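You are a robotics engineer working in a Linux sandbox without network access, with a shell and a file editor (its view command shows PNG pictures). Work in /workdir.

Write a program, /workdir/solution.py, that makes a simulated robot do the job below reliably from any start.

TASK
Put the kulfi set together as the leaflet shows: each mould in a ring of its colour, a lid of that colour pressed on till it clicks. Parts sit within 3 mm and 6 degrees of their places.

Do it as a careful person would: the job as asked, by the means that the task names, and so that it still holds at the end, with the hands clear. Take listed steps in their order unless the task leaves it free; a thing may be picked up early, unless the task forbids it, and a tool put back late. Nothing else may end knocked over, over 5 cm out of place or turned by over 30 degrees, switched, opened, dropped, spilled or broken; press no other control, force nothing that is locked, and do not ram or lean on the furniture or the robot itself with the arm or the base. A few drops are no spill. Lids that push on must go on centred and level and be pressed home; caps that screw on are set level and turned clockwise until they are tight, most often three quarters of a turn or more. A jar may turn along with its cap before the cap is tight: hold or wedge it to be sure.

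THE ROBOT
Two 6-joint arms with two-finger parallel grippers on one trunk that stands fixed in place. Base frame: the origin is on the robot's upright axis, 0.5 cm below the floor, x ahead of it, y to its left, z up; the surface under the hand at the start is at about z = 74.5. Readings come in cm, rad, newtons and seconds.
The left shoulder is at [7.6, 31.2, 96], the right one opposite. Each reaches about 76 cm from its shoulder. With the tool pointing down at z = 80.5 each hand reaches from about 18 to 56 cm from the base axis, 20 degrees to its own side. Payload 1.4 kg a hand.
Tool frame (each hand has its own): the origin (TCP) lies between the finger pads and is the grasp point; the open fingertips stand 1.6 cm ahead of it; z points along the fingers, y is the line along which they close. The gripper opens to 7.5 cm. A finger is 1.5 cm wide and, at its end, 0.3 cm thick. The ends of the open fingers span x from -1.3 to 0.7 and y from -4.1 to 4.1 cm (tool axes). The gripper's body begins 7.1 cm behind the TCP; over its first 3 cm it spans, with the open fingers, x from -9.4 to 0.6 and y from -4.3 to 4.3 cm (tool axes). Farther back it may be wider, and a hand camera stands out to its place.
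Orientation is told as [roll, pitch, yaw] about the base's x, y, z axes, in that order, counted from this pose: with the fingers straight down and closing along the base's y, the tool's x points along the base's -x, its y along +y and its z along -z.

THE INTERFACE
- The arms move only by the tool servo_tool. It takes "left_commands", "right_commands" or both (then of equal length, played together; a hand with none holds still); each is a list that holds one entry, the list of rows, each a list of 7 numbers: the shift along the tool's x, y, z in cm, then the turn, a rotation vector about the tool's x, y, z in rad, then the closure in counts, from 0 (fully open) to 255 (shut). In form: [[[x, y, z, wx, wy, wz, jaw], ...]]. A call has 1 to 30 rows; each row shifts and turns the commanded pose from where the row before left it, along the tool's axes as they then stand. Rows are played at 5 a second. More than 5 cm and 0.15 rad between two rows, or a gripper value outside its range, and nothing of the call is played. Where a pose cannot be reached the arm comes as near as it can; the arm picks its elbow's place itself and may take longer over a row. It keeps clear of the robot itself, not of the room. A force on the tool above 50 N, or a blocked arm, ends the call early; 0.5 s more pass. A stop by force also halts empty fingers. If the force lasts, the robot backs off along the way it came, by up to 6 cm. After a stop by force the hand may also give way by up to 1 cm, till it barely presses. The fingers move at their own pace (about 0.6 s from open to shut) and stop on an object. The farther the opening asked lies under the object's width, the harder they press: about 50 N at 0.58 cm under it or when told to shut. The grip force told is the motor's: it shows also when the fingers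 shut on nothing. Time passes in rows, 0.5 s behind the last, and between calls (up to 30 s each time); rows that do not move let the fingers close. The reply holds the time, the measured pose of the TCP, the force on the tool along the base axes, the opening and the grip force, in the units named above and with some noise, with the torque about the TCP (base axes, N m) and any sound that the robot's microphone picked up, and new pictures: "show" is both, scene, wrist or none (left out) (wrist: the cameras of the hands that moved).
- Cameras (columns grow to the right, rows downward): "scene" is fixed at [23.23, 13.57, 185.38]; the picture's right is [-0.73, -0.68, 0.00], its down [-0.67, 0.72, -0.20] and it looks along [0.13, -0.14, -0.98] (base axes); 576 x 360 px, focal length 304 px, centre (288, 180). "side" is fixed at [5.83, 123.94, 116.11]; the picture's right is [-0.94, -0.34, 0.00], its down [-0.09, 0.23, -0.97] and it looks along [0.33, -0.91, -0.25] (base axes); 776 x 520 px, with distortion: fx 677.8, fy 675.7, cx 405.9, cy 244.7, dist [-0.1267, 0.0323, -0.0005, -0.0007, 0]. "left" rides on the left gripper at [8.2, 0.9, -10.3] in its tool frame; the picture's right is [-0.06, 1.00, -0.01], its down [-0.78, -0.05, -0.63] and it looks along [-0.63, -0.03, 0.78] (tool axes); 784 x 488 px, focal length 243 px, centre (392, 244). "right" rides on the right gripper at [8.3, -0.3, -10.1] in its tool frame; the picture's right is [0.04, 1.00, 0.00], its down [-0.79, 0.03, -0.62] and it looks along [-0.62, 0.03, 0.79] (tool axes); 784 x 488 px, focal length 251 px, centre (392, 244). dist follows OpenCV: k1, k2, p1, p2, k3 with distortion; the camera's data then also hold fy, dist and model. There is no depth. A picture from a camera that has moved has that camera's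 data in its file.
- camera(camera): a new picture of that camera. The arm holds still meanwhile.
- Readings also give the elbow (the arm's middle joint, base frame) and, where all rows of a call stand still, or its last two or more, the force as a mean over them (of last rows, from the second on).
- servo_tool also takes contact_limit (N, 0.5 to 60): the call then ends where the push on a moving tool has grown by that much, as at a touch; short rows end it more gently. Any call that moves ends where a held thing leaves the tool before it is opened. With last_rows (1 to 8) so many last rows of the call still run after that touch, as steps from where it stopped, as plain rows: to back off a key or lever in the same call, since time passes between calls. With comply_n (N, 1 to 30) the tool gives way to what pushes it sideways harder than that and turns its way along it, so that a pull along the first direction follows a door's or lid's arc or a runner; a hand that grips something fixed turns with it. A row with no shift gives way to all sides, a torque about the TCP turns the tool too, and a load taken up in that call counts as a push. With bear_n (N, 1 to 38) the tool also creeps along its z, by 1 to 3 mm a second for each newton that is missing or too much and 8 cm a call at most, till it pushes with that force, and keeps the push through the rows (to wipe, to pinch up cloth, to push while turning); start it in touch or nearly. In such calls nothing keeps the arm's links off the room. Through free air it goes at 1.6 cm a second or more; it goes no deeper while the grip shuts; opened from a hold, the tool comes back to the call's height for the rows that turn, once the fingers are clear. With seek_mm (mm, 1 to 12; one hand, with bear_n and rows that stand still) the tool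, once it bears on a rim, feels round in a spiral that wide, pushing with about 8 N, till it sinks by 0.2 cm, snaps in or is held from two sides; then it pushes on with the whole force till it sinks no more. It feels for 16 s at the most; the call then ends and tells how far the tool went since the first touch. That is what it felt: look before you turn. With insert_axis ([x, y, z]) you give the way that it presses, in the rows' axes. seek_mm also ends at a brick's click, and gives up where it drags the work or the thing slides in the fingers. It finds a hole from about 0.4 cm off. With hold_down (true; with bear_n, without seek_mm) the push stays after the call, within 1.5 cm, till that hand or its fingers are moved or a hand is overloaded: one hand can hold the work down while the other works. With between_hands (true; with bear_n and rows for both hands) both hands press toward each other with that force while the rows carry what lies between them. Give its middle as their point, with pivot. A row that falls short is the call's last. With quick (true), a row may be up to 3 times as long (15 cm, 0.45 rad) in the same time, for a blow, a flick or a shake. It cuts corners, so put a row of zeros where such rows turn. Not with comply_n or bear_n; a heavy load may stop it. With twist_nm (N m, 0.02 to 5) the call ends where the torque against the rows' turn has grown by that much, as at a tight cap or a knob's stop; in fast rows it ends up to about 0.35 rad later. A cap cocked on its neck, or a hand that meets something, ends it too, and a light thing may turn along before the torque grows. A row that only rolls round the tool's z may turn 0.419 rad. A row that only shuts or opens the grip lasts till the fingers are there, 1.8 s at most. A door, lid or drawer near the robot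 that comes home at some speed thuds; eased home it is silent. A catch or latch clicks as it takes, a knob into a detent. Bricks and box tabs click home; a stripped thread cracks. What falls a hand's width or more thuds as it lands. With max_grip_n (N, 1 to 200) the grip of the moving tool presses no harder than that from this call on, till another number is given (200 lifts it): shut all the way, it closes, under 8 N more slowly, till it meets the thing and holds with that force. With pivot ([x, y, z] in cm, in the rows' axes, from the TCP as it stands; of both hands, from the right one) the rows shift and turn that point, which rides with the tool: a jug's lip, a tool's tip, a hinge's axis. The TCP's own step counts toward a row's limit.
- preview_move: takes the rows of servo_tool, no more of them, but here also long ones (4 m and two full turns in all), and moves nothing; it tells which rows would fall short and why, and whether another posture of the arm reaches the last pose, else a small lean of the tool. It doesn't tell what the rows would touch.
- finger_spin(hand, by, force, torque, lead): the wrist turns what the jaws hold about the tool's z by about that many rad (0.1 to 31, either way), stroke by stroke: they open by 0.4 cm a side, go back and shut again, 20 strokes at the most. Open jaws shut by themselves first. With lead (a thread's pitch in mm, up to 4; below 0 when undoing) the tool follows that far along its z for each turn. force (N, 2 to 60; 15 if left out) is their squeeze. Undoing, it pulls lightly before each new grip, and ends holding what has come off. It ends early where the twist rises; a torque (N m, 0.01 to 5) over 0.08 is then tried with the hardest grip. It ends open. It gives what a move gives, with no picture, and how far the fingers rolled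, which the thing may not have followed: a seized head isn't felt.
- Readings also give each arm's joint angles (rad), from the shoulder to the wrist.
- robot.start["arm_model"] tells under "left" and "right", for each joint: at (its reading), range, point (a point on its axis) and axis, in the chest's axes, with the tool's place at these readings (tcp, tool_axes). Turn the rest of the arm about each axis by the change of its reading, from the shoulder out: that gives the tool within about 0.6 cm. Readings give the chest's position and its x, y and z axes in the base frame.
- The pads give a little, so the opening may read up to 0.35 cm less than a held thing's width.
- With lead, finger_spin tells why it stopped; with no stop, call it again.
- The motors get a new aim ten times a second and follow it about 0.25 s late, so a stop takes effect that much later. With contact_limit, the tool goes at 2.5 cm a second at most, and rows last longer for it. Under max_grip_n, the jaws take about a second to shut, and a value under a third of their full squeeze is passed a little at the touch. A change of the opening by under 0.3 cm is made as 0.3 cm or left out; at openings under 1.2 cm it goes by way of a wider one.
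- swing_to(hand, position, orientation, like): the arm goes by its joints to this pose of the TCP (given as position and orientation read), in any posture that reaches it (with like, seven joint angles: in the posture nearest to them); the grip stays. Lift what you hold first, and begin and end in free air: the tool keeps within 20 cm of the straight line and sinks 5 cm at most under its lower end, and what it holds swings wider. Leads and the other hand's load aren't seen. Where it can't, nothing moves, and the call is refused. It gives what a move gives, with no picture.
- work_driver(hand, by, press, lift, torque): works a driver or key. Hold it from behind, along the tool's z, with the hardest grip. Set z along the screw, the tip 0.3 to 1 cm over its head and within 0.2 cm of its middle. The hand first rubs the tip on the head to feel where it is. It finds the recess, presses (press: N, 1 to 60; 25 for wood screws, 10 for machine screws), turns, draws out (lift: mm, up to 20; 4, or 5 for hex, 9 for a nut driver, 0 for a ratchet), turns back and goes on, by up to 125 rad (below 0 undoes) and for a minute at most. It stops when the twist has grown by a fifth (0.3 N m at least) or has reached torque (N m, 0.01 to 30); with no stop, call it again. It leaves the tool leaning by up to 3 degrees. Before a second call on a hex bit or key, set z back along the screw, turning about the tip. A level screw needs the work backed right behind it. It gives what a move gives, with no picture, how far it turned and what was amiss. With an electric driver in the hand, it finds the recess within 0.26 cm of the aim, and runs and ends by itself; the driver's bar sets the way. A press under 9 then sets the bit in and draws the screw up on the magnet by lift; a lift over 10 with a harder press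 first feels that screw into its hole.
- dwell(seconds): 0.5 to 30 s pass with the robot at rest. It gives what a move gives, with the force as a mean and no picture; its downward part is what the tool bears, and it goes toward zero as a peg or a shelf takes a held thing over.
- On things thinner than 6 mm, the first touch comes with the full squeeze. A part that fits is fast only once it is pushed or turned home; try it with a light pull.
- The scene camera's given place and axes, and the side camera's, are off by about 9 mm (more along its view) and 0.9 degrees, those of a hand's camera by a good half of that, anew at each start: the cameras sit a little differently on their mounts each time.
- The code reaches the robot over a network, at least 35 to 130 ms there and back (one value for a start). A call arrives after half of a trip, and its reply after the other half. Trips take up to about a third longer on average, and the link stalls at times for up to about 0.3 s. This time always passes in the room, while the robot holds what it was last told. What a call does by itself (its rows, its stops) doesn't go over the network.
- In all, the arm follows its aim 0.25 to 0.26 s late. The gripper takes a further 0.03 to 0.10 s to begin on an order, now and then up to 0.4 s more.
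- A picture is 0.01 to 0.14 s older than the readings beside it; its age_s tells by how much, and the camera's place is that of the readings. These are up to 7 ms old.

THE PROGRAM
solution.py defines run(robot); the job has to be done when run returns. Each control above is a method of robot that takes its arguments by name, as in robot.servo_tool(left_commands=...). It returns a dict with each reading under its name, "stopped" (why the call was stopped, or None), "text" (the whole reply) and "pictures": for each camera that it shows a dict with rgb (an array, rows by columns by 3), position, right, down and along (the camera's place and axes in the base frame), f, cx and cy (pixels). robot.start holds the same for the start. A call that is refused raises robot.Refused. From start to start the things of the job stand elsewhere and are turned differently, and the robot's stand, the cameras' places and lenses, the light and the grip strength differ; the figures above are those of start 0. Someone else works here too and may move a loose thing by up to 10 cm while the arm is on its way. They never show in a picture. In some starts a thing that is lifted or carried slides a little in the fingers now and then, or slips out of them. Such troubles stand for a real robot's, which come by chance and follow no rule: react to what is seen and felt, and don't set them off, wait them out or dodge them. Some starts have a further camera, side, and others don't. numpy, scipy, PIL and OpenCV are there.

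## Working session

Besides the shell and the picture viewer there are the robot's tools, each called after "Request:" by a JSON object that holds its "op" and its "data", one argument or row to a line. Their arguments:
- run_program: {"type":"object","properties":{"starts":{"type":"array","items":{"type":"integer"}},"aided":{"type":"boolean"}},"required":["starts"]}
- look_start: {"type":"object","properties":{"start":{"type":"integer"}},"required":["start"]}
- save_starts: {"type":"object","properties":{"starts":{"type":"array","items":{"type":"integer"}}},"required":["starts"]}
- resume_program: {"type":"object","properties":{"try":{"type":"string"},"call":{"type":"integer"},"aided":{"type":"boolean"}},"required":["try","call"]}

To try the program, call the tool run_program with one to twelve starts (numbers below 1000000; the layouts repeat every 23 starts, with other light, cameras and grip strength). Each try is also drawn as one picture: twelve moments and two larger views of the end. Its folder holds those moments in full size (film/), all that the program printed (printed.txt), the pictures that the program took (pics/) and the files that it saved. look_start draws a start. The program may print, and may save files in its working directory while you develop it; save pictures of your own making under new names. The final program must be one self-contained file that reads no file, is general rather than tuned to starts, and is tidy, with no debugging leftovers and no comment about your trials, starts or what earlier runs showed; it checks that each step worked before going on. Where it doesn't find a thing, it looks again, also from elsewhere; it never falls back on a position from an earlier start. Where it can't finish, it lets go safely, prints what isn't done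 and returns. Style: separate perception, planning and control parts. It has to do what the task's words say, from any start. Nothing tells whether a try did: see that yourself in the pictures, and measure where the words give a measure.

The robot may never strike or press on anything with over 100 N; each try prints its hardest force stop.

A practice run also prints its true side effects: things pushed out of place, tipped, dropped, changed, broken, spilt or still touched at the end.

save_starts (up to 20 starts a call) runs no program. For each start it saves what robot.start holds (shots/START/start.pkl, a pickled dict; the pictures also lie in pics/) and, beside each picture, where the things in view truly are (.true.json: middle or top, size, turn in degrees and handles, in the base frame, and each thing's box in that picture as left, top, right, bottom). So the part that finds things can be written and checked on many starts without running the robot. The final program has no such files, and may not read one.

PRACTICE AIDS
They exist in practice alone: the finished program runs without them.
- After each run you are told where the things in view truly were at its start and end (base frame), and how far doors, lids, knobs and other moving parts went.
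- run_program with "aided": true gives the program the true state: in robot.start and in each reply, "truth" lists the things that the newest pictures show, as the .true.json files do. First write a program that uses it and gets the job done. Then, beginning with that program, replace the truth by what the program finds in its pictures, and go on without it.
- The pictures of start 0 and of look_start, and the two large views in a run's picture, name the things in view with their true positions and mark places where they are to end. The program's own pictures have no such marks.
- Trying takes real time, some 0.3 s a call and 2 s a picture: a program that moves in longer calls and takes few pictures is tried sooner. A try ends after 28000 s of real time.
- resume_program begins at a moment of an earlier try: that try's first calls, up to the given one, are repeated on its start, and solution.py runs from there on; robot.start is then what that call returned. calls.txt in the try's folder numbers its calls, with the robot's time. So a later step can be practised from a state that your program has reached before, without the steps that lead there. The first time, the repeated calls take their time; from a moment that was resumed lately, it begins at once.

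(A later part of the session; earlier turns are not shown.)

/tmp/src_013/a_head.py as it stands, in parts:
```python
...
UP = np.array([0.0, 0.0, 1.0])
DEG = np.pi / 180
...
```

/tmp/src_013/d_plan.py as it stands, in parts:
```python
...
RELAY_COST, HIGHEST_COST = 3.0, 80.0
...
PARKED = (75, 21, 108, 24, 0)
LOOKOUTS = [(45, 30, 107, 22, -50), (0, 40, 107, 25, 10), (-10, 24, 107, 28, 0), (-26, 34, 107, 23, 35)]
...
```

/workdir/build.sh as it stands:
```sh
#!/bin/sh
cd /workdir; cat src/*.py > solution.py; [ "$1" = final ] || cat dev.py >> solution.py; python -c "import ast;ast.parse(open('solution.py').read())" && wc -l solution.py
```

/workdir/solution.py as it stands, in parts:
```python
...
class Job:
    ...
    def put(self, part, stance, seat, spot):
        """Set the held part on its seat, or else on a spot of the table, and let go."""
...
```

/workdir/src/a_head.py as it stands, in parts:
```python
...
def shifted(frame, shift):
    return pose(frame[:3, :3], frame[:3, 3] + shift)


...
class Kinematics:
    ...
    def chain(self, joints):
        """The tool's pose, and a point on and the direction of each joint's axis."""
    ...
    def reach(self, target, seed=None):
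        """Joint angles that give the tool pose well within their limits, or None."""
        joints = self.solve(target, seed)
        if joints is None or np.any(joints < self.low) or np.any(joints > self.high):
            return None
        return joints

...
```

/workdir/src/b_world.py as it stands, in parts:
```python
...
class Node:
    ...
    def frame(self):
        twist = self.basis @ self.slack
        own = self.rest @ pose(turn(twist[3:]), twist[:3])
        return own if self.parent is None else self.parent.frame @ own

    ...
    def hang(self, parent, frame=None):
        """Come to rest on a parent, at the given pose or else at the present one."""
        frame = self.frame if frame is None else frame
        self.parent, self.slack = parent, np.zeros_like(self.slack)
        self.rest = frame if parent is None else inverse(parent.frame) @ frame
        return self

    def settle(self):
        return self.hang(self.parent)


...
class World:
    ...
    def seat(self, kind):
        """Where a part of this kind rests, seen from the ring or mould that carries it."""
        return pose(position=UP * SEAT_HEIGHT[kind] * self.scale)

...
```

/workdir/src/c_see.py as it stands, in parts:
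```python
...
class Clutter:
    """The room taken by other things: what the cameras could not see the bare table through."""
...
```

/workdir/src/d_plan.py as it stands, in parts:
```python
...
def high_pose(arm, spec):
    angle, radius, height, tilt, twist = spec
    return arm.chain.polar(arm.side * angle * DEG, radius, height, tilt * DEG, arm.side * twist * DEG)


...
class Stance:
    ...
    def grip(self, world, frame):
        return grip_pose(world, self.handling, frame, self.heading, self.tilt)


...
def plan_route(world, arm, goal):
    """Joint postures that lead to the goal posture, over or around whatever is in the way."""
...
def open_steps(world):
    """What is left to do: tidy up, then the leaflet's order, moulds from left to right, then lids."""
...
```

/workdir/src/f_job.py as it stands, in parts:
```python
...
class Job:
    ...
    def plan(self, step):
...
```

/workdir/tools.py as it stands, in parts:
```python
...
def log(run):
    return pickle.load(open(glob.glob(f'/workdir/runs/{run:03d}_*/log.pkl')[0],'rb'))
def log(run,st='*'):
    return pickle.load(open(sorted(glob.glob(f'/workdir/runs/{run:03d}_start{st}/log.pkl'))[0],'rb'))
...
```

```bash
cd /workdir && sed -n 308,332p src/c_see.py; cat src/d_plan.py
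```

```text
        outward = PROBE_COMPASS @ np.stack([across, unit(np.cross(rays, across))], axis=1)
        axial = (outward * axes).sum(2, keepdims=True)
        radial = outward - axial * axes
        rim = np.argmax(axial * heights + np.linalg.norm(radial, axis=2, keepdims=True) * radii, axis=2)
        edge = origins[:, None] + heights[rim, None] * axes + radii[rim, None] * unit(radial)
        pixel_size = np.linalg.norm(rays, axis=1, keepdims=True) / shot.focal
        margin = np.maximum(0.42, 1.5 * pixel_size)[:, None]
        inside, outside = shot.project(edge - margin * outward), shot.project(edge + margin * outward)
        weights = sample(mask, inside) * sample(mask, outside) * abs(unit(rays)[:, 2:])
        likeness = shot.likeness[colour]
        total += (weights * (sample(likeness, inside) - sample(likeness, outside))).sum(1)
        count += weights.sum(1)
    return total / count


def score_map(world, shots, masks, colour, profile, rest=pose()):
    """The shape's score in each cell of the table, lying as rest says."""
    cells = np.dstack([SEARCH_GRID, np.full(SEARCH_GRID.shape[:2], world.level)])
    middles = cells + apply(rest, UP * profile[:, 1].mean())
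    votes, voters = 0, 0
    for shot in shots:
        pixels = shot.project(middles)
        nearby = cv2.dilate(shot.likeness[colour], np.ones((15, 15), np.uint8))
        votes, voters = votes + sample(nearby, pixels), voters + sample(shot.clear, pixels)
    likely = votes > 0.4 * voters + 0.1


# ======================================================================================
# Planning
# ======================================================================================

@dataclass(frozen=True)
class Handling:
    """How a part is taken and set down."""
    height: float        # where on its axis it is gripped
    depth: float         # how far the fingertips reach past that place
    width: float         # its width there
    room: float          # extra opening to take it
    release: float       # extra opening to let it go
    force: float         # squeeze in N
    play: float          # how far off the middle it may enter its seat
    hover: float         # how far over the grip, or the seat, the hand looks first


BY_THE_NECK = Handling(height=6.9, depth=1.0, width=2 * MOULD_RADIUS, room=2.0, release=1.5,
                       force=20, play=0.25, hover=7)
BY_THE_KNOB = Handling(height=2.05, depth=0.4, width=2 * KNOB_RADIUS, room=2.2, release=2.4,
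                       force=40, play=0.11, hover=6)
BY_THE_BRIM = Handling(height=0.5, depth=0.7, width=2 * LID_RADIUS, room=2.0, release=2.0,
                       force=20, play=0.3, hover=7)

FINGERTIP = np.array([-0.1, 0.0, 1.55])
TILTS = np.array([8, 14, 20, 26, 32, 37, 42, 46, 50, 56, 62]) * DEG
STRAY_TILTS = np.arange(-160, 161, 6) * DEG
TWISTS = np.array([0, 12, -12, 25, -25, 40, -40, 55, -55, 72, -72, 90, -90]) * DEG
RELAY_COST, HIGHEST_COST = 3.0, 80.0

# Poses high over the table: bearing outward, distance from the arm's foot, height, tilt, twist.
PARKED = (75, 21, 108, 24, 0)
LOOKOUTS = [(45, 30, 107, 22, -50), (0, 40, 107, 25, 10), (-10, 24, 107, 28, 0), (-26, 34, 107, 23, 35)]

# The hand as balls (x, y, z, radius) in tool axes; a finger's y counts outward from its pad.
FINGER_BALLS = np.array(
    [(x, 0.15, 1.3, 0.25) for x in (0.3, -0.5)] + [(x, 0.3, -0.4, 0.35) for x in (0.2, -1, -2)]
    + [(x, 0.55, -2.2, 0.6) for x in (0.1, -1.7, -3.3)] + [(x, 1, -4.3, 1) for x in (-0.4, -2.4, -4.3)]
    + [(x, 1.2, -6.6, 1.3) for x in (0, -2.8, -5.6, -8.3)])
PALM_BALLS = np.array(
    [(x, y, -8.8, 1.8) for x in (-1.1, -4.4, -7.7) for y in (-2.8, 0, 2.8)]
    + [(-4.4, 0, z, 4) for z in (-13, -17, -21, -25)] + [(-10, 0, -16.6, 4)]
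    + [(x, 0, -12.5, 1.2) for x in (2, 5)])


def high_pose(arm, spec):
    angle, radius, height, tilt, twist = spec
    return arm.chain.polar(arm.side * angle * DEG, radius, height, tilt * DEG, arm.side * twist * DEG)


def handling_of(part):
    if part.kind == "mould":
        return BY_THE_NECK
    return BY_THE_KNOB if lean_of(part.frame) < 55 * DEG else BY_THE_BRIM


def grip_pose(world, handling, frame, heading, tilt):
    """The tool's pose that holds a part; heading and tilt count as if the part stood upright."""
    rotation = hand_turn(heading, tilt)
    place = UP * handling.height * world.scale - rotation @ (FINGERTIP - UP * handling.depth)
    return pose(swing(UP, frame[:3, 2]), frame[:3, 3]) @ pose(rotation, place)


def tilt_in_hand(part):
    """The hand's tilt at which the part that it holds is upright."""
    return np.arctan2(-part.rest[0, 2], -part.rest[2, 2])


def carrying_pose(held, goal, rotation):
    """The tool's pose, turned about like this, that brings the held part onto the goal."""
    rotation = swing(rotation @ held[:3, 2], goal[:3, 2]) @ rotation
    return pose(rotation, goal[:3, 3] - rotation @ held[:3, 3])


class Room:
    """Rates how near an arm, its hand and its load come to everything else."""

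    def __init__(self, world, arm, width, spare=(), load=None):
        self.world, self.arm = world, arm
        self.solids = [(inverse(body.frame), profile[:, 0].max(), profile[0, 1], profile[-1, 1])
                       for body in world.bodies
                       if body.kind != "ring" and body not in spare and world.table in body.lineage()
                       for profile in world.profiles(body)]
        balls = [PALM_BALLS, [[*apply(arm.mount, [0, 0, -1.2]), 2.2]]]
        balls += [np.column_stack([on_finger(FINGER_BALLS[:, :3], side, width), FINGER_BALLS[:, 3]])
                  for side in (-1, 1)]
        if load:
            rims = apply(load.rest, lathe(world.profiles(load)[0], 8))
            balls.append(np.column_stack([rims, np.full(len(rims), 0.2)]))
        self.balls = np.vstack(balls)
        self.to_stand, self.level = inverse(world.stand.frame), world.level

    def gaps(self, points):
        """Each point's distance from the table, the stand and the parts."""
        def outside(*excess):
            return np.linalg.norm(np.maximum(excess, 0), axis=0) + np.minimum(np.max(excess, axis=0), 0)

        box = abs(apply(self.to_stand, points)) - np.array([*STAND_HALF, STAND_HEIGHT]) * self.world.scale
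        gaps = np.minimum(points[..., 2] - self.level, outside(*np.moveaxis(box, -1, 0)))
        for to_solid, radius, low, high in self.solids:
            x, y, z = np.moveaxis(apply(to_solid, points), -1, 0)
            gaps = np.minimum(gaps, outside(np.hypot(x, y) - radius, low - z, z - high))
        return gaps

    def cost(self, postures, margin):
        """Zero where all of these joint postures keep the margin, and more the less they do."""
        centres = []
        for joints in postures:
            links = self.arm.chain.chain(joints)[1]
            centres.append(np.vstack([apply(self.arm.true_pose(joints), self.balls[:, :3]),
                                      np.linspace(links[2], links[3], 6)]))
        centres, radii = np.array(centres), np.r_[self.balls[:, 3], [3.5] * 6]
        margin = np.reshape(margin, (-1, 1))
        tight = max(0.0, 1 - ((self.gaps(centres) - radii) / margin).min())
        crowded = np.maximum(0, margin + 1 + radii - self.world.clutter.clearance(centres)).max(0)
        return 30 * tight ** 3 + 4 * tight + 0.3 * crowded.max() ** 2 + 0.05 * (crowded ** 2).sum()


@dataclass
class Stance:
    """How an arm holds a part that has the pose `frame`."""
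    cost: float
    arm: object
    handling: Handling
    frame: np.ndarray = None
    heading: float = None
    tilt: float = None

    def grip(self, world, frame):
        return grip_pose(world, self.handling, frame, self.heading, self.tilt)


def awkwardness(rotation, outward):
    """How far a hand's attitude is from the one that suits an arm reaching out this way."""
    heading = bearing(np.cross(rotation[:, 1], UP))
    ahead, _, up = turn(-UP * heading) @ rotation[:, 2]
    tilt, twist = np.arctan2(ahead, -up) / DEG, ((heading - outward) / DEG + 180) % 360 - 180
    if not -43 < tilt < 66 or abs(twist) > 115 or abs(rotation[2, 1]) > 0.55:
        return np.inf
    return 0.4 * ((tilt - 20) / 14) ** 2 + 0.5 * (twist / 45) ** 2 + 10 * rotation[2, 1] ** 2


def stances(world, arms, handling, frame, spare, tilts=TILTS):
    """For each arm and tilt, the best way to take or set down a part that has this pose."""
    in_stand = any(world.stand in body.lineage() for body in spare)
    width = handling.width * world.scale + (handling.release if in_stand else handling.room)
    best = {}
    for arm in arms:
        room, outward = Room(world, arm, width, spare), bearing(frame[:3, 3] - arm.chain.foot)
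        headings = outward + TWISTS
        if lean_of(frame) > 15 * DEG:
            headings = bearing(frame[:3, 2]) + np.r_[TWISTS[:5], TWISTS[:5] + np.pi]
        if lean_of(frame) > 160 * DEG:
            headings = np.arange(0, 360, 20) * DEG
        for tilt, heading in itertools.product(tilts, headings):
            grip = grip_pose(world, handling, frame, heading, tilt)
            cost = awkwardness(grip[:3, :3], outward)
            least = best[arm, tilt].cost if (arm, tilt) in best else HIGHEST_COST
            low = arm.reach(grip) if cost < least else None
            high = None if low is None else arm.reach(shifted(grip, UP * handling.hover), low)
            if high is not None:
                cost += 8 * max(0.0, 0.8 - min(low[2], high[2])) ** 2
                cost += room.cost(np.linspace(low, high, 3), margin=1.4)
                if cost < least:
                    best[arm, tilt] = Stance(cost, arm, handling, frame, heading, tilt)
    return best


@dataclass
class Transfer:
    """One pick and place, to a seat or, without one, to the table."""
    cost: float = np.inf
    take: Stance = None
    put: Stance = None
    part: Body = None
    seat: Body = None


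def cheapest(options):
    return min(options, key=lambda option: option.cost, default=Transfer())


def link(takes, puts, part=None, seat=None, extra=0.0):
    return cheapest(Transfer(takes[key].cost + puts[key].cost + extra, takes[key], puts[key], part, seat)
                    for key in takes if key in puts)


def free_spots(world, arms, part, distance, count=3):
    """Roomy places on the table at about this distance from the arms' feet."""
    cells = grid_over(np.array([[28.0, -50.0], [58.0, 52.0]]), 2.0).reshape(-1, 2)
    spots = np.column_stack([cells, np.full(len(cells), world.level)])
    room = Room(world, arms[0], 0, [part])
    room.level = -np.inf
    space = np.minimum(room.gaps(spots + UP), world.clutter.clearance(spots + UP))
    distances = np.array([np.linalg.norm(cells - arm.chain.foot[:2], axis=1) for arm in arms])
    merit = np.minimum(space, 8) - 0.2 * abs(distances - distance).max(0) - 99 * (space < 4.5)
    chosen = []
    while len(chosen) < count and merit.max() > -50:
        chosen.append(spots[merit.argmax()])
        merit[np.linalg.norm(spots - chosen[-1], axis=1) < 7] = -99
    return chosen


def plan_seating(world, arms, kind, seat):
    """The best move toward filling a seat: straight there, or first to where a better grip is had."""
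    there = [body for body in world.bodies if seat in body.lineage()]
    parts = there[1:2] or [part for part in world.loose()
                           if (part.kind, part.colour) == (kind, seat.colour) and not part.stray]
    if not parts:
        return Transfer()
    handling = handling_of(parts[0])
    puts = stances(world, arms, handling, seat.frame @ world.seat(kind), there)
    takes = {part: stances(world, arms, handling, part.frame, there if part.seated else [part])
             for part in parts}
    options = [link(takes[part], puts, part, seat) for part in parts]
    if cheapest(options).cost > RELAY_COST + cheapest(puts.values()).cost and not parts[0].seated:
        for part in parts:
            for spot in free_spots(world, arms, part, distance=43):
                between = stances(world, arms, handling, pose(position=spot), [part])
                options.append(link(takes[part], between, part, extra=RELAY_COST + link(between, puts).cost))
    return cheapest(options)


def plan_setting_down(world, arm, handling, part, takes):
    """The best move that leaves a part upright on the table, or lying so that it can be righted."""
    def ways(lean, tilts):
        for spot in free_spots(world, [arm], part, distance=34):
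            outward = bearing(spot - arm.chain.foot)
            for heading in outward + np.arange(0, 360 if lean else 1, 60) * DEG:
                frame = shifted(world.resting_pose(part.kind, heading, lean), spot)
                yield stances(world, [arm], handling, frame, [part], tilts)

    def righting(takes):
        return cheapest(link(takes, puts, part, extra=2 * (lean / (30 * DEG)) ** 2) for lean, puts in rights)

    tilts = {*STRAY_TILTS, *(tilt for _, tilt in takes)}
    rights = []
    for lean in RIGHTING_LEANS[part.kind]:
        if righting(takes).cost > 2 * RELAY_COST:
            rights += [(lean, puts) for puts in ways(lean, tilts)]
    options = [righting(takes)]
    if options[0].cost > 6 * RELAY_COST:
        options += [link(takes, lying, part, extra=RELAY_COST + min(righting(lying).cost, 40))
                    for lying in ways(LYING_LEAN[part.kind], tilts)]
    return cheapest(options)


def plan_righting(world, arms, part):
    handling = handling_of(part)
    takes = {arm: stances(world, [arm], handling, part.frame, [part], STRAY_TILTS) for arm in arms}
    return cheapest(plan_setting_down(world, arm, handling, part, takes[arm]) for arm in arms if takes[arm])


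def plan_held(world, arm, handling, part, seat):
    """Where to take a part that is already in the hand: to the seat if that is easy, else aside."""
    tilt = tilt_in_hand(part)
    takes = {(arm, tilt): Stance(0.0, arm, handling)}
    if seat and handling is not BY_THE_BRIM:
        puts = stances(world, [arm], handling, seat.frame @ world.seat(part.kind), [seat], [tilt])
        if cheapest(puts.values()).cost < 4 * RELAY_COST:
            return link(takes, puts, part, seat)
    return plan_setting_down(world, arm, handling, part, takes)


def plan_route(world, arm, goal):
    """Joint postures that lead to the goal posture, over or around whatever is in the way."""
    def raised(joints, height):
        tool = arm.chain.tool(joints)
        for rise, tilt in itertools.product(np.arange(height - tool[2, 3], 1, -4), (0, 12, 24)):
            lifted = arm.chain.reach(nudged(tool, np.r_[UP * rise, -tilt * DEG * tool[:3, 1]]), joints)
            if lifted is not None:
                return lifted
        return joints

    def drawn_in(joints, height):
        angle = bearing(arm.chain.tool(joints)[:3, 3] - arm.chain.foot)
        return arm.chain.reach(arm.chain.polar(angle, 26, height, 28 * DEG))

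    def filled(corners):
        postures = [corners[0]]
        for start, end in zip(corners, corners[1:]):
            way = twist_between(arm.chain.tool(start), arm.chain.tool(end))
            count = max(np.linalg.norm(way[:3]) / 2.2, np.linalg.norm(way[3:]) / 0.08,
                        abs(end - start).max() / 0.1)
            postures += list(np.linspace(start, end, int(np.ceil(count)) + 1)[1:])
        return postures

    if world.clutter is None:
        return filled([arm.joints, goal])
    room = Room(world, arm, max(arm.width, arm.opening), load=world.load_of(arm.tool))
    routes = [(0.0, [])]
    for rise in (14, 19, 24, 30, 36):
        height = world.level + rise
        ends = raised(arm.joints, height), raised(goal, height)
        inner = drawn_in(arm.joints, height), drawn_in(goal, height)
        routes += [(0.02 * rise, ends), (0.3 + 0.02 * rise, [ends[0], *inner, ends[1]])]
        routes += [(0.2 + 0.02 * rise, [ends[0], corner, ends[1]]) for corner in inner]
    best, least = None, np.inf
    for effort, corners in sorted(routes, key=lambda route: route[0]):
        if effort < least and all(corner is not None for corner in corners):
            postures = filled([arm.joints, *corners, goal])
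            places = np.array([arm.chain.tool(joints)[:3, 3] for joints in postures])
            from_ends = np.linalg.norm(places[:, None] - places[[0, -1]], axis=2).min(1)
            cost = effort + room.cost(postures, np.minimum(3.5, 1.5 + 0.3 * from_ends))
            if cost < least:
                best, least = postures, cost
    return best


@dataclass(frozen=True)
class Step:
    """A part to be put on a seat or, without one, to be stood up on the table."""
    kind: str
    colour: str
    seat: Body = None

    def __str__(self):
        return f"a {self.colour} {self.kind} " + (f"is not home on its {self.seat.kind}" if self.seat
                                                  else "lies astray")


def open_steps(world):
    """What is left to do: tidy up, then the leaflet's order, moulds from left to right, then lids."""
    steps = [Step(part.kind, part.colour) for part in world.loose() if part.stray]
    rings = world.of("ring")
    moulds = [world.load_of(ring) for ring in rings]
    steps += [Step("mould", ring.colour, ring) for ring, mould in zip(rings, moulds)
              if mould is None or mould.askew]
    for mould in moulds:
        lid = mould and world.load_of(mould)
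        if mould and not mould.askew and not (lid and lid.clicked):
            steps.append(Step("lid", mould.colour, mould))
    return steps
```

```bash
cd /workdir && cat src/e_control.py src/f_job.py
```

```text
# ======================================================================================
# Control
# ======================================================================================

class Setback(Exception):
    """A step did not work out; the job looks again and goes on from what it then sees."""


class Arm:
    """One arm with its hand camera. Poses are true ones; the arm corrects for its readings' errors."""

    FULL_OPENING = 7.5
    STIFFNESS = np.array([80, 80, 80, 12, 12, 12])  # N m per rad
    LOST_MOTION = np.array([0, 1.5, 1.5, 5.5, 0, 0]) * DEG  # what friction swallows at a reversal
    TOUCH, PRESS_STEP, HARDEST_PRESS = 4.0, 3.0, 36.0  # N
    JOINT_DOUBTS = np.array([1, 1.5, 1.5, 2, 2, 2]) * DEG

    def __init__(self, robot, hand):
        self.robot, self.hand, self.side = robot, hand, HANDS[hand]
        self.chain = Kinematics(robot.start, hand)
        self.model = Node(pose())
        self.model.slack = np.zeros(18)
        self.tool = Node(pose(), self.model)
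        self.opening, self.handling, self.clicks = self.FULL_OPENING, None, 0
        self.note(robot.start)
        self.aim, self.aim_known = self.read, True
        self.mount = inverse(self.read) @ camera_pose(robot.start["pictures"][hand])

    def note(self, reply):
        told = Rotation.from_euler("xyz", reply[f"{self.hand}_orientation"]).as_matrix()
        self.read = pose(told @ FINGERS_DOWN, reply[f"{self.hand}_position"])
        self.joints = np.array(reply[f"{self.hand}_joint angles"])[Kinematics.JOINTS]
        self.width = reply[f"{self.hand}_gripper_width"]
        self.push = reply[f"{self.hand}_wrist_force"][2]
        self.clicks += any(sound in str(reply.get("heard")) for sound in ("snap", "click"))
        self.model.rest, self.model.basis = self.read, self.error_basis(self.joints)[1]

    def error_basis(self, joints):
        """How offsets of the joints, the foot and the hand, and sag, would move the tool."""
        tool, jacobian = self.chain.jacobian(joints)
        sag = jacobian[:, 1:4] * jacobian[2, 1:4] * DEG / 30
        moves = np.hstack([jacobian * self.JOINT_DOUBTS, sag, 0.5 * np.eye(6, 3)])
        return tool, np.hstack([np.kron(np.eye(2), tool[:3, :3].T) @ moves,
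                                np.diag([0.5] * 3 + [1.5 * DEG] * 3)])

    def true_pose(self, joints):
        tool, basis = self.error_basis(joints)
        twist = basis @ self.model.slack
        return tool @ pose(turn(twist[3:]), twist[:3])

    def reach(self, target, seed=None):
        """The joint readings at which the tool truly has this pose, or None."""
        joints = self.chain.solve(target, seed)
        if joints is None:
            return None
        return self.chain.reach(target @ inverse(self.true_pose(joints)) @ self.chain.tool(joints), joints)

    def send(self, aims, still=0, **options):
        """Lead the commanded pose through these poses, then hold it for some rows."""
        jaw = float(np.clip(255 * (1 - self.opening / self.FULL_OPENING), 0, 255))
        rows = []
        for aim in aims:
            way = twist_between(self.aim, aim)
            count = 1 + int(max(np.linalg.norm(way[:3]) / 3.5, np.linalg.norm(way[3:]) / 0.12))
            for _ in range(count):
                step = inverse(self.aim) @ nudged(self.aim, way / count)
                rows.append([*step[:3, 3].tolist(), *turn_vector(step[:3, :3]).tolist(), jaw])
                self.aim = nudged(self.aim, way / count)
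        rows += [[0, 0, 0, 0, 0, 0, jaw]] * still
        for first in range(0, len(rows), 30):
            commands = {f"{self.hand}_commands": [rows[first:first + 30]]}
            try:
                reply = self.robot.servo_tool(**commands, **options)
                self.note(reply)
                trouble = reply["stopped"]
            except self.robot.Refused as refusal:
                trouble = f"refused to move: {refusal}"
            if trouble:
                self.aim, self.aim_known = self.read, False
                raise Setback(f"the arm {trouble.split(';')[0]}")

    def follow(self, postures):
        """Go through free air, at the end of which the tool rests about where it is commanded."""
        self.send([self.chain.tool(joints) for joints in postures[1:]], still=1)
        if not self.aim_known:
            goal, self.aim, self.aim_known = self.aim, self.read, True
            self.send([goal], still=1)

    def shift(self, way, step=1.0):
        count = 1 + int(np.linalg.norm(way) / step)
        self.send([shifted(self.aim, way * (i + 1) / count) for i in range(count)])

    def correct(self, goal):
        """Make up for most of what the tool's pose lacks, in free air."""
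        error = twist_between(self.tool.frame, goal)
        self.send([nudged(self.aim, error * share) for share in (0.5, 1)])

    def run_up(self, high, low):
        """The posture from which to reach `high`, so that no joint reverses on the way to `low`."""
        return np.clip(high - np.sign(low - high) * self.LOST_MOTION, self.chain.low, self.chain.high)

    def glide(self, goal, point, tolerance, gate=0.0):
        """Sink onto the goal in small steps, or till something is touched; tell how high it ends.

        The readings steer a point of the tool, so that friction can't hold it off its line. Before
        that point sinks through a gate, so high over the goal, it waits to be within the tolerance.
        """
        heights, pushes, sinks = [], [], []
        while True:
            height = (apply(self.tool.frame, point) - apply(goal, point))[2]
            in_gate = point + goal[2, :3] * max(0.0, gate - height)
            error = (apply(goal, in_gate) - apply(self.tool.frame, in_gate))[:2]
            heights.append(height)
            pushes.append(self.push)
            stalled = len(sinks) > 1 and heights[-3] - height <= 0.5 * sum(sinks[-2:])
            leeway = height - gate - (0.25 if gate else -0.2)
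            wait = leeway > 0 and sinks.count(0) < 6 and np.linalg.norm(error) > max(tolerance, 0.25 * leeway)
            if stalled and np.mean(pushes[-2:]) > self.TOUCH or len(sinks) > 45:
                return height
            if height < 0.12 and not wait:
                return height
            sinks.append(0 if wait else np.clip(0.3 * height, 0.25, 0.8))
            steering = 0 if gate and height < gate / 2 else 0.6
            self.send([shifted(self.aim, np.r_[steering * np.clip(error, -1, 1), -sinks[-1]])])

    def grip(self, handling):
        self.handling = handling
        self.set_fingers(0, max_grip_n=handling.force)

    def set_fingers(self, opening, **options):
        self.opening = min(opening, self.FULL_OPENING)
        self.send([], still=3 if opening else 6, **options)

    def press(self):
        """Push straight down, ever harder, till something clicks; then ease off.

        The joints are springs, so each is aimed beyond its place by what the force will bend it.
        """
        resting = self.chain.solve(self.aim, self.joints)
        resting = self.joints if resting is None else resting
        place, clicks, jacobian = self.tool.place, self.clicks, self.chain.jacobian(self.joints)[1]
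        per_newton = -jacobian[2] / 100 / self.STIFFNESS
        joints = resting
        for _ in np.arange(0, 1.3 * self.HARDEST_PRESS, self.PRESS_STEP):
            drift = np.r_[(place - self.tool.place)[:2], np.zeros(4)]
            if self.clicks > clicks or self.push > self.HARDEST_PRESS or np.linalg.norm(drift) > 0.6:
                break
            step = self.PRESS_STEP * per_newton + np.linalg.solve(jacobian, drift)
            self.send([self.chain.tool(joints + share * step) for share in (0.5, 1)])
            joints = joints + step
        self.send([self.chain.tool(eased) for eased in np.linspace(joints, resting, 8)[1:]])

    def shoot(self, lasting=False):
        """A picture from the hand. A lasting one keeps its pose when the arm moves on."""
        carrier = self.tool
        if lasting:
            model = Node(self.read)
            model.basis, model.slack = self.model.basis, self.model.slack
            carrier = Node(pose(), model)
        shot = Shot(self.robot.camera(camera=self.hand)["pictures"][self.hand], carrier, self.mount)
        shot.hide_gripper(self.width)
        return shot


# ======================================================================================
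# The job
# ======================================================================================

class Job:
    TRIES_PER_STEP, MOST_MOVES = 8, 45

    def __init__(self, robot):
        self.robot, self.world = robot, World()
        self.arms = [Arm(robot, hand) for hand in HANDS]
        self.working = None
        self.eye = camera_pose(robot.start["pictures"]["scene"])

    # ----- moving about -----

    def hover(self, arm, goal, most, least):
        """Travel to as high over the goal as the arm reaches within these limits; tell how high."""
        low = arm.reach(goal)
        for height in np.arange(most, least, -1.0):
            high = arm.reach(shifted(goal, UP * height))
            if high is not None and low is not None:
                start = arm.run_up(high, low)
                arm.follow([*plan_route(self.world, arm, start), *np.linspace(start, high, 4)])
                return height
        raise Setback(f"the {arm.hand} hand can't reach its goal")

    def rise_to(self, arm, spec):
        arm.follow(plan_route(self.world, arm, arm.chain.reach(high_pose(arm, spec))))

    def use(self, arm):
        """Give one arm, or none, the table to itself."""
        if self.working not in (None, arm):
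            self.rise_to(self.working, PARKED)
        self.working = arm

    def holds(self, arm):
        return -0.6 < arm.width - arm.handling.width * self.world.scale < 0.9

    # ----- looking -----

    def overhead(self):
        return Shot(self.robot.camera(camera="scene")["pictures"]["scene"], Node(self.eye))

    def survey(self):
        """Find the set and the clutter, and calibrate the cameras and the arms on the set."""
        sidelong = []
        for arm in self.arms:
            arm.shift(UP * max(0.0, 101 - arm.read[2, 3]), step=2)
            outward = arm.side * bearing(arm.read[:3, 3] - arm.chain.foot) / DEG
            self.rise_to(arm, (outward, *PARKED[1:]))
            self.rise_to(arm, PARKED)
        overhead = self.overhead()
        for arm in self.arms:
            self.use(arm)
            shots = []
            for spec in LOOKOUTS:
                self.rise_to(arm, spec)
                shots.append(arm.shoot(lasting=True))
            arm.mount = find_mount(shots, arm.width)
            for shot in shots:
                shot.mount = arm.mount
                shot.hide_gripper(arm.width)
            sidelong += shots
        if not calibrate(self.world, overhead, sidelong):
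            raise Setback("the stand is not to be seen")
        self.eye = overhead.frame
        self.world.clutter = Clutter(self.world, overhead, sidelong)

    def look_again(self):
        """Bring the world up to date, from more and more places while something is missing."""
        first = self.working or self.arms[0]
        rounds = [[(first, LOOKOUTS[2])]]
        rounds += [[(arm, spec) for spec in LOOKOUTS]
                   for arm in sorted(self.arms, key=lambda arm: arm is not first)]
        shots = []
        for lookouts in rounds:
            for arm, spec in lookouts:
                self.use(arm)
                self.rise_to(arm, spec)
                shots.append(arm.shoot(lasting=True))
            if refresh(self.world, self.overhead(), shots):
                return

    def watch(self, arm, target, slide=1.0):
        """Take a picture from the hand; make sure of the load, the target and their neighbours."""
        world, shot = self.world, arm.shoot()
        load = world.load_of(arm.tool)
        tilt = load and tilt_in_hand(load)
        counts = track(world, shot, target, target if target and target.askew else None, slide)
        if load and not self.holds(arm):
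            raise Setback(f"the {load} has left the fingers")
        if load and target and not confirmed(counts[load], 0.5):
            raise Setback(f"the {load} can't be made out in the fingers")
        if load and abs(tilt_in_hand(load) - tilt) > 12 * DEG:
            raise Setback(f"the {load} has swung in the fingers")
        if target and not confirmed(counts[world.root(target)], 0.6):
            raise Setback(f"the {target} is not where it was")
        for part in world.loose():
            near = np.linalg.norm((part.place - arm.tool.place)[:2]) < 20
            if near and refuted(counts[part]) and not part.doubted:
                part.doubted = True
                raise Setback(f"a {part} nearby is not where it was")
        return shot, counts

    def inspect(self, arm, part):
        """Look whether a seated part sits as it should, and any other that seems not to."""
        shot, counts = self.watch(arm, part)
        for body in [b for b in self.world.bodies if b.seated and self.world.stand in b.lineage()]:
            if body in part.lineage() or counts[body][1] >= 20 and not confirmed(counts[body]):
                if refuted(check_seat(self.world, shot, body)) and body is part:
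                    self.world.forget(part)
                    raise Setback(f"the {part} has not stayed in its place")

    # ----- handling -----

    def approach(self, arm, target, goal, point, high, low):
        """Come down over a goal that is worked out anew after a picture at each of two heights."""
        high = self.hover(arm, goal(), max(high, low + 2), low + 0.5)
        self.watch(arm, target)
        arm.correct(shifted(goal(), UP * max(high - 1, low + 0.5)))
        if arm.glide(shifted(goal(), UP * low), point, tolerance=0.4) > 0.5:
            raise Setback(f"something is in the way over the {target or 'table'}")
        self.watch(arm, target, slide=0.3)

    def pick(self, part, stance):
        arm, world, handling = stance.arm, self.world, stance.handling

        def goal():
            return stance.grip(world, part.frame)

        self.use(arm)
        opening = arm.opening = min(handling.width * world.scale + handling.room, arm.FULL_OPENING)
        top = max(apply(b.frame, world.surface(b.kind))[:, 2].max() for b in world.bodies
                  if part in b.lineage())
        self.approach(arm, part, goal, FINGERTIP, handling.hover, top + 1.3 - apply(goal(), FINGERTIP)[2])
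        if arm.glide(shifted(goal(), 0.1 * UP), FINGERTIP, tolerance=0.25) > 0.4:
            raise Setback(f"the fingers did not get round the {part}")
        arm.grip(handling)
        if not self.holds(arm):
            arm.set_fingers(opening)
            raise Setback(f"the fingers missed the {part}")

    def put_on_table(self, part, stance):
        arm, world = stance.arm, self.world

        def goal():
            return carrying_pose(part.rest, stance.frame, stance.grip(world, stance.frame)[:3, :3])

        self.approach(arm, None, goal, part.rest[:3, 3], stance.handling.hover, 2.0)
        if arm.glide(shifted(goal(), -0.2 * UP), part.rest[:3, 3], tolerance=1.0, gate=1.5) > 2.5:
            raise Setback(f"the {part} did not get down to the table")
        lying = lean_of(stance.frame) > 60 * DEG
        part.hang(world.table, part.frame if lying else pose(position=[*part.place[:2], world.level]))
        self.let_go(arm)
        self.watch(arm, part)

    def put_on_seat(self, part, stance, seat):
        """Lower the held part into its place; if it catches, try again a little nearer or farther."""
        arm, world, handling = stance.arm, self.world, stance.handling

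        def goal(aside=0.0):
            rest = pose(position=(seat.frame @ world.seat(part.kind))[:3, 3] + aside)
            return carrying_pose(part.rest, rest, hand_turn(stance.heading, stance.tilt))

        depth = (HEIGHTS[seat.kind] - SEAT_HEIGHT[part.kind]) * world.scale
        high = max(handling.hover, HEIGHTS[part.kind] * world.scale + 2)
        clicks, ahead = arm.clicks, turn(UP * stance.heading)[:, 0]
        for aside in handling.play * np.array([0, -1.2, 1.2]):
            self.approach(arm, seat, goal, part.rest[:3, 3], high, depth + 1.6)
            if arm.glide(goal(aside * ahead), part.rest[:3, 3], handling.play, depth) < 0.4:
                part.hang(seat, seat.frame @ world.seat(part.kind))
                return self.fasten(arm, part, clicks)
            arm.shift(UP * high)
            if seat.seated:
                self.inspect(arm, seat)
            if seat.askew:
                break
        raise Setback(f"the {part} did not go down into its place")

    def fasten(self, arm, part, clicks):
        """Press a seated lid unless it has clicked since that count; let go; look at the result."""
        try:
            if part.kind == "lid" and arm.clicks == clicks:
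                arm.press()
        finally:
            part.clicked, part.askew = part.kind == "lid" and arm.clicks > clicks, False
            self.let_go(arm)
        self.inspect(arm, part)

    def let_go(self, arm):
        arm.set_fingers(arm.width + arm.handling.release)
        arm.shift(UP * (arm.handling.hover + 1))

    # ----- the course of the job -----

    def held(self):
        return self.working and self.world.load_of(self.working.tool)

    def plan(self, step):
        world, held = self.world, self.held()
        if held:
            held.fumbles += 1
            fits = step and (held.kind, held.colour) == (step.kind, step.colour) and held.fumbles < 3
            seat = step.seat if fits and not world.load_of(step.seat) else None
            return plan_held(world, self.working, self.working.handling, held, seat)
        if step.seat:
            return plan_seating(world, self.arms, step.kind, step.seat)
        return cheapest(plan_righting(world, self.arms, part) for part in world.loose()
                        if part.stray and (part.kind, part.colour) == (step.kind, step.colour))

    def carry_out(self, transfer):
        if transfer.cost > HIGHEST_COST:
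            raise Setback("there is no safe way to make the next move")
        part, arm = transfer.part, transfer.take.arm
        if part is not self.held():
            self.pick(part, transfer.take)
            if part.seated and not part.askew:
                return self.fasten(arm, part, arm.clicks)
            part.hang(arm.tool, held_pose(arm.tool.frame, part.frame))
            part.askew, part.fumbles = False, 0
            arm.shift(UP * arm.handling.hover)
        if transfer.seat:
            self.put_on_seat(part, transfer.put, transfer.seat)
        else:
            self.put_on_table(part, transfer.put)

    def recover(self):
        """Get the hand clear, and see how things stand."""
        arm = self.working
        if self.held() and not self.holds(arm):
            self.world.forget(self.held())
        if arm and arm.tool.place[2] < self.world.level + 16:
            arm.shift(5 * UP)
        self.look_again()

    def run(self):
        self.survey()
        tries, troubled = Counter(), False
        for move in range(self.MOST_MOVES + 3):
            try:
                if troubled:
                    self.recover()
                steps = [step for step in open_steps(self.world) if tries[step] < self.TRIES_PER_STEP]
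                step = steps[0] if steps and move < self.MOST_MOVES else None
                if not step and not self.held():
                    break
                tries[step] += 1
                self.carry_out(self.plan(step))
                troubled = False
            except Setback as setback:
                print(f"Looking again, as {setback}.")
                troubled = True
        self.use(None)
        for step in open_steps(self.world):
            print(f"Not done: {step}.")


def run(robot):
    Job(robot).run()
```

```bash
cd /workdir && cat dev.py lib.py exp/p1.py exp/sum.py exp/replay.py ed.py
```

```text
# ---------------- development wrapper ----------------
import json, pickle, time, traceback
np.set_printoptions(precision=2, suppress=True, linewidth=220)
_T=[];_S=[];_N=[0];_last={};_job=[None]
def _p(*a): _T.append('%4d '%_N[0]+' '.join(str(x) for x in a))
def _jl(a,r):
    q=np.array(r[a.hand+'_joint angles'])[Kinematics.JOINTS];c=a.chain.solve(a.aim,q)
    return '' if c is None else 'dq '+' '.join('%.1f'%x for x in (q-c)/DEG)
class _Robot:
    def __init__(s,r): s.r=r;s.start=r.start;s.Refused=r.Refused
    def __getattr__(s,n):
        def f(**k):
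            r=getattr(s.r,n)(**k);_N[0]+=1;_last.update(r)
            if n=='servo_tool':
                h='left' if 'left_commands' in k else 'right';a=[a for a in _job[0].arms if a.hand==h][0]
                _p('      mv',h[0],len(k[h+'_commands'][0]),np.array(r[h+'_position']),'lag',np.array(r[h+'_position'])-a.aim[:3,3],'F',np.array(r[h+'_wrist_force']).round().astype(int),'w',r[h+'_gripper_width'],_jl(a,r),r['stopped'] or '',r.get('heard') or '',{x:y for x,y in k.items() if x in('bear_n','seek_mm')} or '')
                if r['stopped'] or r.get('heard'): _p('  !!',r['stopped'],r.get('heard'))
            return r
        return f
def _wrap(owner,name,after=None,before=None):
    g=owner if isinstance(owner,dict) else None;f=g[name] if g else getattr(owner,name)
    def w(*a,**k):
        if before: before(*a,**k)
        t=time.process_time();r=f(*a,**k)
        if after: after(r,time.process_time()-t,*a,**k)
        return r
    if g: g[name]=w
    else: setattr(owner,name,w)
def _st(s): return '%s t%.0f h%.0f c%.1f'%(s.arm.hand,(s.tilt or 0)/DEG,(s.heading or 0)/DEG,s.cost)
def _snap(world,shots,extra):
    c,world.clutter=world.clutter,None
    _S.append((_N[0],pickle.dumps((world,[(s.carrier,s.mount,s.focal,s.n,getattr(s,'w',None)) for s in shots],extra,_last.get('truth')))));world.clutter=c
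def _tr(r,t,world,shot,target,*a,**k):
    load=world.load_of(shot.carrier);tw=lambda n:n.basis@n.slack/([1]*3+[DEG]*3)
    o=['   track cam',tw(shot.carrier)]
    if target: o+=['tgt',target.place,'%d/%d'%tuple(r[target]),'%d/%d'%tuple(r[world.root(target)])]
    if target and target.seated: o+=['seat' if k else 'lean',tw(target)[:5]]
    if load: o+=['load',load.rest[:3,3],round(np.arctan2(-load.rest[0,2],-load.rest[2,2])/DEG,1),'%d/%d'%tuple(r[load])]
    if load and _last.get('truth'):
        c=[t for t in _last['truth'] if t['name'].endswith(load.kind)]
        if c: t=min(c,key=lambda t:np.linalg.norm(t['centre']-apply(load.frame,[0,0,t['size'][2]/2])));o+=['tilt',round(lean_of(load.frame)/DEG,1),t['tilt']]
    o+=['REFUTED %s %s'%(b,c) for b,c in r.items() if refuted(c) and b is not world.stand and b.kind!='ring']
    _p(*o)
def _world(r,t,world,*a,**k):
    _p('WORLD',r,'%.1fs s %.4f z %.2f stand'%(t,world.scale,world.level),world.stand.place[:2],round(bearing(world.stand.frame[:,0])/DEG,1),' '.join('%s%s%s%s'%(b.colour[0],b.kind[0],b.place[:2].round(1),'STRAY z%.1f l%.0f h%.0f'%(b.rest[2,3],lean_of(b.rest)/DEG,bearing(b.rest[:3,2])/DEG) if b.stray else '') for b in world.loose()),world.missing())
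_G=globals()
import sys,types
_m=sys.modules['lib']=types.ModuleType('lib')
for _c in (World,Node,Body): _c.__module__='lib';setattr(_m,_c.__name__,_c)
_wrap(Shot,'__init__',before=lambda s,*a:setattr(s,'n',_N[0]))
_wrap(Shot,'hide_gripper',before=lambda s,w:setattr(s,'w',w))
_wrap(_G,'track',_tr,lambda world,shot,target,*a,**k:_snap(world,[shot],target))
_wrap(_G,'calibrate',_world,lambda world,o,s:_snap(world,[o,*s],'calibrate'))
_wrap(_G,'refresh',_world,lambda world,o,s,**k:_snap(world,[o,*s],'refresh'))
_wrap(Job,'plan',lambda r,t,*a:_p('PLAN %.1fs'%t,*([r.part,r.part.place[:2],_st(r.take),'->',_st(r.put),'' if r.seat else 'TABLE %s lean %.0f'%(r.put.frame[:2,3],lean_of(r.put.frame)/DEG),'c%.1f'%r.cost] if r.part else [None])))
_wrap(_G,'check_seat',lambda r,t,w,s,p:p.askew and _p('ASKEW',p))
_wrap(Arm,'glide',lambda r,t,a,goal,p,*x,**k:_p('    glide',twist_between(a.tool.frame@pose(position=p),goal@pose(position=p))/([1]*3+[DEG]*3),'HIGH' if r>.4 else ''))
_wrap(Arm,'press',lambda r,t,a:_p('    press',a.clicks))
_wrap(Job,'inspect',lambda r,t,j,a,p:p.kind=='lid' and not p.clicked and _p('ASKEW no click',p))
_wrap(Setback,'__init__',before=lambda s,m:_p('SETBACK',m))
def run(robot):
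    t=time.process_time()
    try:
        _job[0]=Job(_Robot(robot));_job[0].run()
    except BaseException:
        _p(traceback.format_exc());print(traceback.format_exc()[-600:])
    if 'truth' in robot.start:
        T=robot.camera(camera='scene')['truth'];json.dump(T,open('end.json','w'))
    print('calls',_N[0],'cpu %.0f'%(time.process_time()-t))
    open('trace.txt','w').write('\n'.join(_T)+'\n');c=_job[0].world.clutter
    pickle.dump((_S,c and c.heights,{k:v for k,v in robot.start.items() if k!='pictures'}),open('snaps.pkl','wb'))
import glob,os,sys
os.environ['OMP_NUM_THREADS']='1';os.environ['OPENBLAS_NUM_THREADS']='1'
for f in sorted(glob.glob('/workdir/src/*.py')): exec(compile(open(f).read(),f,'exec'))
from tools import *
np.set_printoptions(precision=2,suppress=True,linewidth=200)
def tool(r,h): return pose(Rotation.from_euler('xyz',r[h+'_orientation']).as_matrix()@FINGERS_DOWN,r[h+'_position'])
def draw(world,shot,k=2,flip=False):
    im=cv2.resize((shot.rgb*(0.6+0.4*shot.clear[...,None])*255).clip(0,255).astype(np.uint8),None,fx=k,fy=k)
    for o in outlines(world,shot):
        d,ok=measure(shot,o,3)
        for p,g in zip(o.pixels,ok&(abs(d)<1.5)): cv2.circle(im,tuple(((p+.5)*k*16-8).astype(int).tolist()),18,(0,255,255) if g else (255,0,0),-1,cv2.LINE_AA,4)
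    return im[::-1,::-1] if flip else im
import sys; sys.path[:0]=['/workdir']
from lib import *
import time,types
for st,W,shots in pickle.load(open('/tmp/cal.pkl','rb'))[int(sys.argv[1])::2]:
    S=log(8,st)[0][2];J=Job(types.SimpleNamespace(start=S));W.clutter=Clutter(W,shots[0],shots[1:]);W.table.settle()
    for a,s in zip(J.arms,(shots[1],shots[5])):
        a.model.slack[:]=s.carrier.parent.slack;a.model.slack[6:9]*=-1;a.mount=s.mount
        assert all(a.chain.reach(high_pose(a,x)) is not None for x in LOOKOUTS+[PARKED])
    o=[];t=time.time()
    while open_steps(W):
        kind,seat=open_steps(W)[0];T=plan_transfer(W,J.arms,kind,seat)
        if T is None: o.append('FAIL');break
        a=T.take.arm
        o.append('%s%s%.0f:%.1f/%.1f%s'%(kind[0],a.hand[0].upper(),T.take.tilt/DEG,T.take.cost,T.put.cost,'' if T.spot is None else '>'))
        if len(o)==1: R=plan_route(W,a,a.reach(shifted(grip_pose(W,kind,T.part.place,T.take.heading,T.take.tilt),7*UP)))
        if T.spot is None: T.part.hang(seat,seat.frame@W.seat(kind));T.part.clicked=True
        else: T.part.hang(W.table,pose(position=T.spot))
    print(st,'%.0fs'%(time.time()-t),' '.join(o))
import glob,sys,json,re,numpy as np,os
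for d in sorted(sum([glob.glob('/workdir/runs/%s*'%a) for a in sys.argv[1:]],[]),key=lambda d:(d.split('/')[-1][:3],int(d.split('start')[-1].split('_')[0]))):
    if not os.path.exists(d+'/trace.txt'): print(d,'no trace');continue
    T=open(d+'/trace.txt').read().split('\n');o=''
    if os.path.exists(d+'/end.json'):
        E=json.load(open(d+'/end.json'));st=[t for t in E if t['name']=='kulfi stand']
        M=[t for t in E if t['name']=='kulfi mould'];L=[t for t in E if t['name']=='mould lid']
        z=st[0]['centre'][2] if st else 76
        gm=[m for m in M if st and np.linalg.norm(np.subtract(m['centre'],st[0]['centre'])[:2])<9 and m['tilt']<4]
        gl=[l for l in L if l['tilt']<4 and any(np.linalg.norm(np.subtract(l['centre'],m['centre'])[:2])<.25 for m in gm)]
        o='%s m%d l%d dz %.1f'%('OK  ' if len(gl)==6 else 'FAIL',len(gm),len(gl),np.ptp([l['centre'][2] for l in gl]) if gl else 0)
    F=[int(re.findall(r'F \[([^\]]*)\]',l)[0].split()[2]) for l in T if ' mv ' in l and 'snap' in l]
    ev=[]
    for l in T:
        w=l.split()
        if 'SETBACK' in l: ev.append(w[0]+' '+' '.join(w[2:]).replace('the ','').replace('is not where it was','moved').replace('arm stopped in','')[:60])
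        elif 'ASKEW' in l: ev.append(' '.join(w))
        elif 'HIGH' in l: ev.append(w[0]+' HIGH')
        elif 'Traceback' in l: ev.append('CRASH')
    print(d.split('/')[-1],o,T[-2].split()[0] if T[-2] else '','snaps',F,'|','; '.join(ev[:7]),'...%d'%len(ev) if len(ev)>7 else '')
import sys;sys.path.insert(0,'/workdir')
from lib import *
class Run:
    def __init__(s,d):
        s.d=glob.glob('/workdir/runs/'+d)[0];s.S,s.heights,s.start=pickle.load(open(s.d+'/snaps.pkl','rb'))
        cams=[int(l.split()[0]) for l in open(s.d+'/calls.txt') if l.split()[-1]=='camera']
        pics=[f for f in sorted(glob.glob(s.d+'/pics/*.png'),key=lambda f:int(os.path.basename(f).split('_')[0])) if not os.path.basename(f).startswith('000_')]
        s.pic=dict(zip(cams,pics));s.calls=[n for n,_ in s.S]
    def picture(s,n):
        f=s.pic[n];p=json.load(open(f[:-4]+'.json'));p['rgb']=np.array(Image.open(f).convert('RGB'));return p
    def at(s,n):
        world,sh,extra,tr=pickle.loads([b for c,b in s.S if c==n][0]);shots=[]
        for carrier,mount,focal,k,w in sh:
            shot=Shot(s.picture(k),carrier,mount);shot.w=w;shot.hand=s.pic[k].split('_')[-1][:-4]
            if w is not None: shot.hide_gripper(w)
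            shots.append(shot)
        return world,shots,extra,tr
def sub(f,a,b,n=1):
    p='/workdir/src/'+f if not f.startswith('/') else f;s=open(p).read();assert s.count(a)>=1,('missing',a[:60]);assert n!=1 or s.count(a)==1,('many',a[:60]);open(p,'w').write(s.replace(a,b))
def between(f,a,b,new):
    p='/workdir/src/'+f if not f.startswith('/') else f;s=open(p).read();i=s.index(a);j=s.index(b,i+1) if b else len(s);open(p,'w').write(s[:i]+new+s[j:])
```

```bash
cd /workdir && ./build.sh && ls /tmp/cal.pkl && cat > exp/p1.py <<'EOF'
import sys; sys.path[:0]=['/workdir']
from lib import *
import time,types
def worlds(sl):
    for st,W,shots in pickle.load(open('/tmp/cal.pkl','rb'))[sl]:
        S=log(8,st)[0][2];J=Job(types.SimpleNamespace(start=S));
        for b in W.bodies: b.__dict__.update(askew=False,doubted=False,fumbles=0,clicked=False)
        W.clutter=Clutter(W,shots[0],shots[1:]);W.table.settle();J.world=W
        for a,s in zip(J.arms,(shots[1],shots[5])):
            a.model.slack[:]=s.carrier.parent.slack;a.model.slack[6:9]*=-1;a.mount=s.mount
            assert all(a.chain.reach(high_pose(a,x)) is not None for x in LOOKOUTS+[PARKED])
        yield st,W,J
if __name__=='__main__':
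  for st,W,J in worlds(slice(int(sys.argv[1]),None,2)):
    o=[];t=time.time()
    while open_steps(W) and len(o)<30:
        s=open_steps(W)[0];T=J.plan(s)
        if T.cost>HIGHEST_COST: o.append('FAIL');break
        a=T.take.arm
        o.append('%s%s%.0f:%.1f/%.1f%s'%(s.kind[0],a.hand[0].upper(),T.take.tilt/DEG,T.take.cost,T.put.cost,'' if T.seat else '>'))
        if len(o)==1: R=plan_route(W,a,a.reach(shifted(T.take.grip(W,T.part.frame),7*UP)))
        if T.seat: T.part.hang(T.seat,T.seat.frame@W.seat(s.kind));T.part.clicked=True
        else: T.part.hang(W.table,T.put.frame)
    print(st,'%.0fs'%(time.time()-t),' '.join(o),flush=True)
EOF
cd exp; (python p1.py 0 > /tmp/a0 2>&1 & python p1.py 1 > /tmp/a1 2>&1; wait); cat /tmp/a0 /tmp/a1
```

```text
1813 solution.py
/tmp/cal.pkl
1 12s mL26:0.1/0.2 mL32:0.4/0.3 mR26:0.1/0.2 mR37:0.6/1.0 mR32:0.3/0.3 mL14:0.1/1.0 lL26:0.1/0.1 lR42:1.1/1.0 lL20:0.0/0.0 lR26:0.1/0.1 lR20:0.0/0.0 lL42:1.3/1.0
8 14s mL20:0.0/0.0 mR26:0.1/0.1 mL26:0.1/0.1 mR32:0.3/0.8 mL32:0.3/2.2 mL26:0.1/1.9 lL20:0.0/0.0 lR26:0.3/0.1 lL26:0.2/0.1 lL20:0.4/0.0 lL37:0.9/0.7 lR32:0.8/0.3
11 12s mL26:0.2/0.1 mR42:1.0/1.2 mR37:0.6/0.9 mL42:3.4/1.7 mL26:0.1/0.5 mR32:0.3/0.7 lL20:0.0/0.0 lR42:1.2/1.1 lL37:0.9/0.6 lR32:0.4/0.3 lL26:0.1/0.1 lL20:0.0/0.0
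21 13s mL20:0.0/0.0 mR32:0.4/0.3 mL20:0.0/0.0 mL56:2.6/4.0 mR20:0.0/0.2 mR37:4.8/0.6 lL20:0.0/0.0 lR20:0.0/0.0 lR26:0.1/0.1 lR20:0.0/0.0 lL26:0.1/0.3 lL42:1.3/1.0
5 12s mL20:0.0/0.0 mR46:1.6/1.4 mL32:0.5/0.4 mR32:0.3/0.3 mL20:0.0/0.0 mL20:0.0/0.0 lL20:0.0/0.0 lL32:0.3/0.3 lL20:0.0/0.0 lR46:1.6/1.4 lL20:0.0/0.0 lR20:0.0/0.0
10 11s mL20:0.0/0.0 mR37:1.2/0.6 mL20:0.0/0.0 mL32:0.3/0.7 mR20:0.0/0.5 mR32:0.3/0.4 lL20:0.0/0.0 lL20:0.0/0.0 lL26:0.1/0.1 lR37:0.6/0.6 lR20:0.2/0.1 lL32:0.3/0.3
15 20s mL37:0.7/0.6 mR46:1.5/2.0 mL26:0.1/0.8 mR32:0.3/0.8 mR26:0.1/0.1 mL20:0.0/1.0 lR20:0.0/0.0> lL26:0.2/0.1 lR46:2.2/1.5 lL20:0.0/0.0 lL20:0.4/0.0 lL20:0.0/0.0 lR20:0.0/0.0
25 11s mL32:0.7/0.3 mR26:0.2/0.1 mL20:0.0/0.0 mR26:0.1/0.5 mL20:0.0/0.0 mR37:0.7/1.0 lL20:0.0/0.0 lL20:0.2/0.0 lL26:0.1/0.1 lR26:0.1/0.1 lL20:0.0/0.0 lR26:0.1/0.1
```

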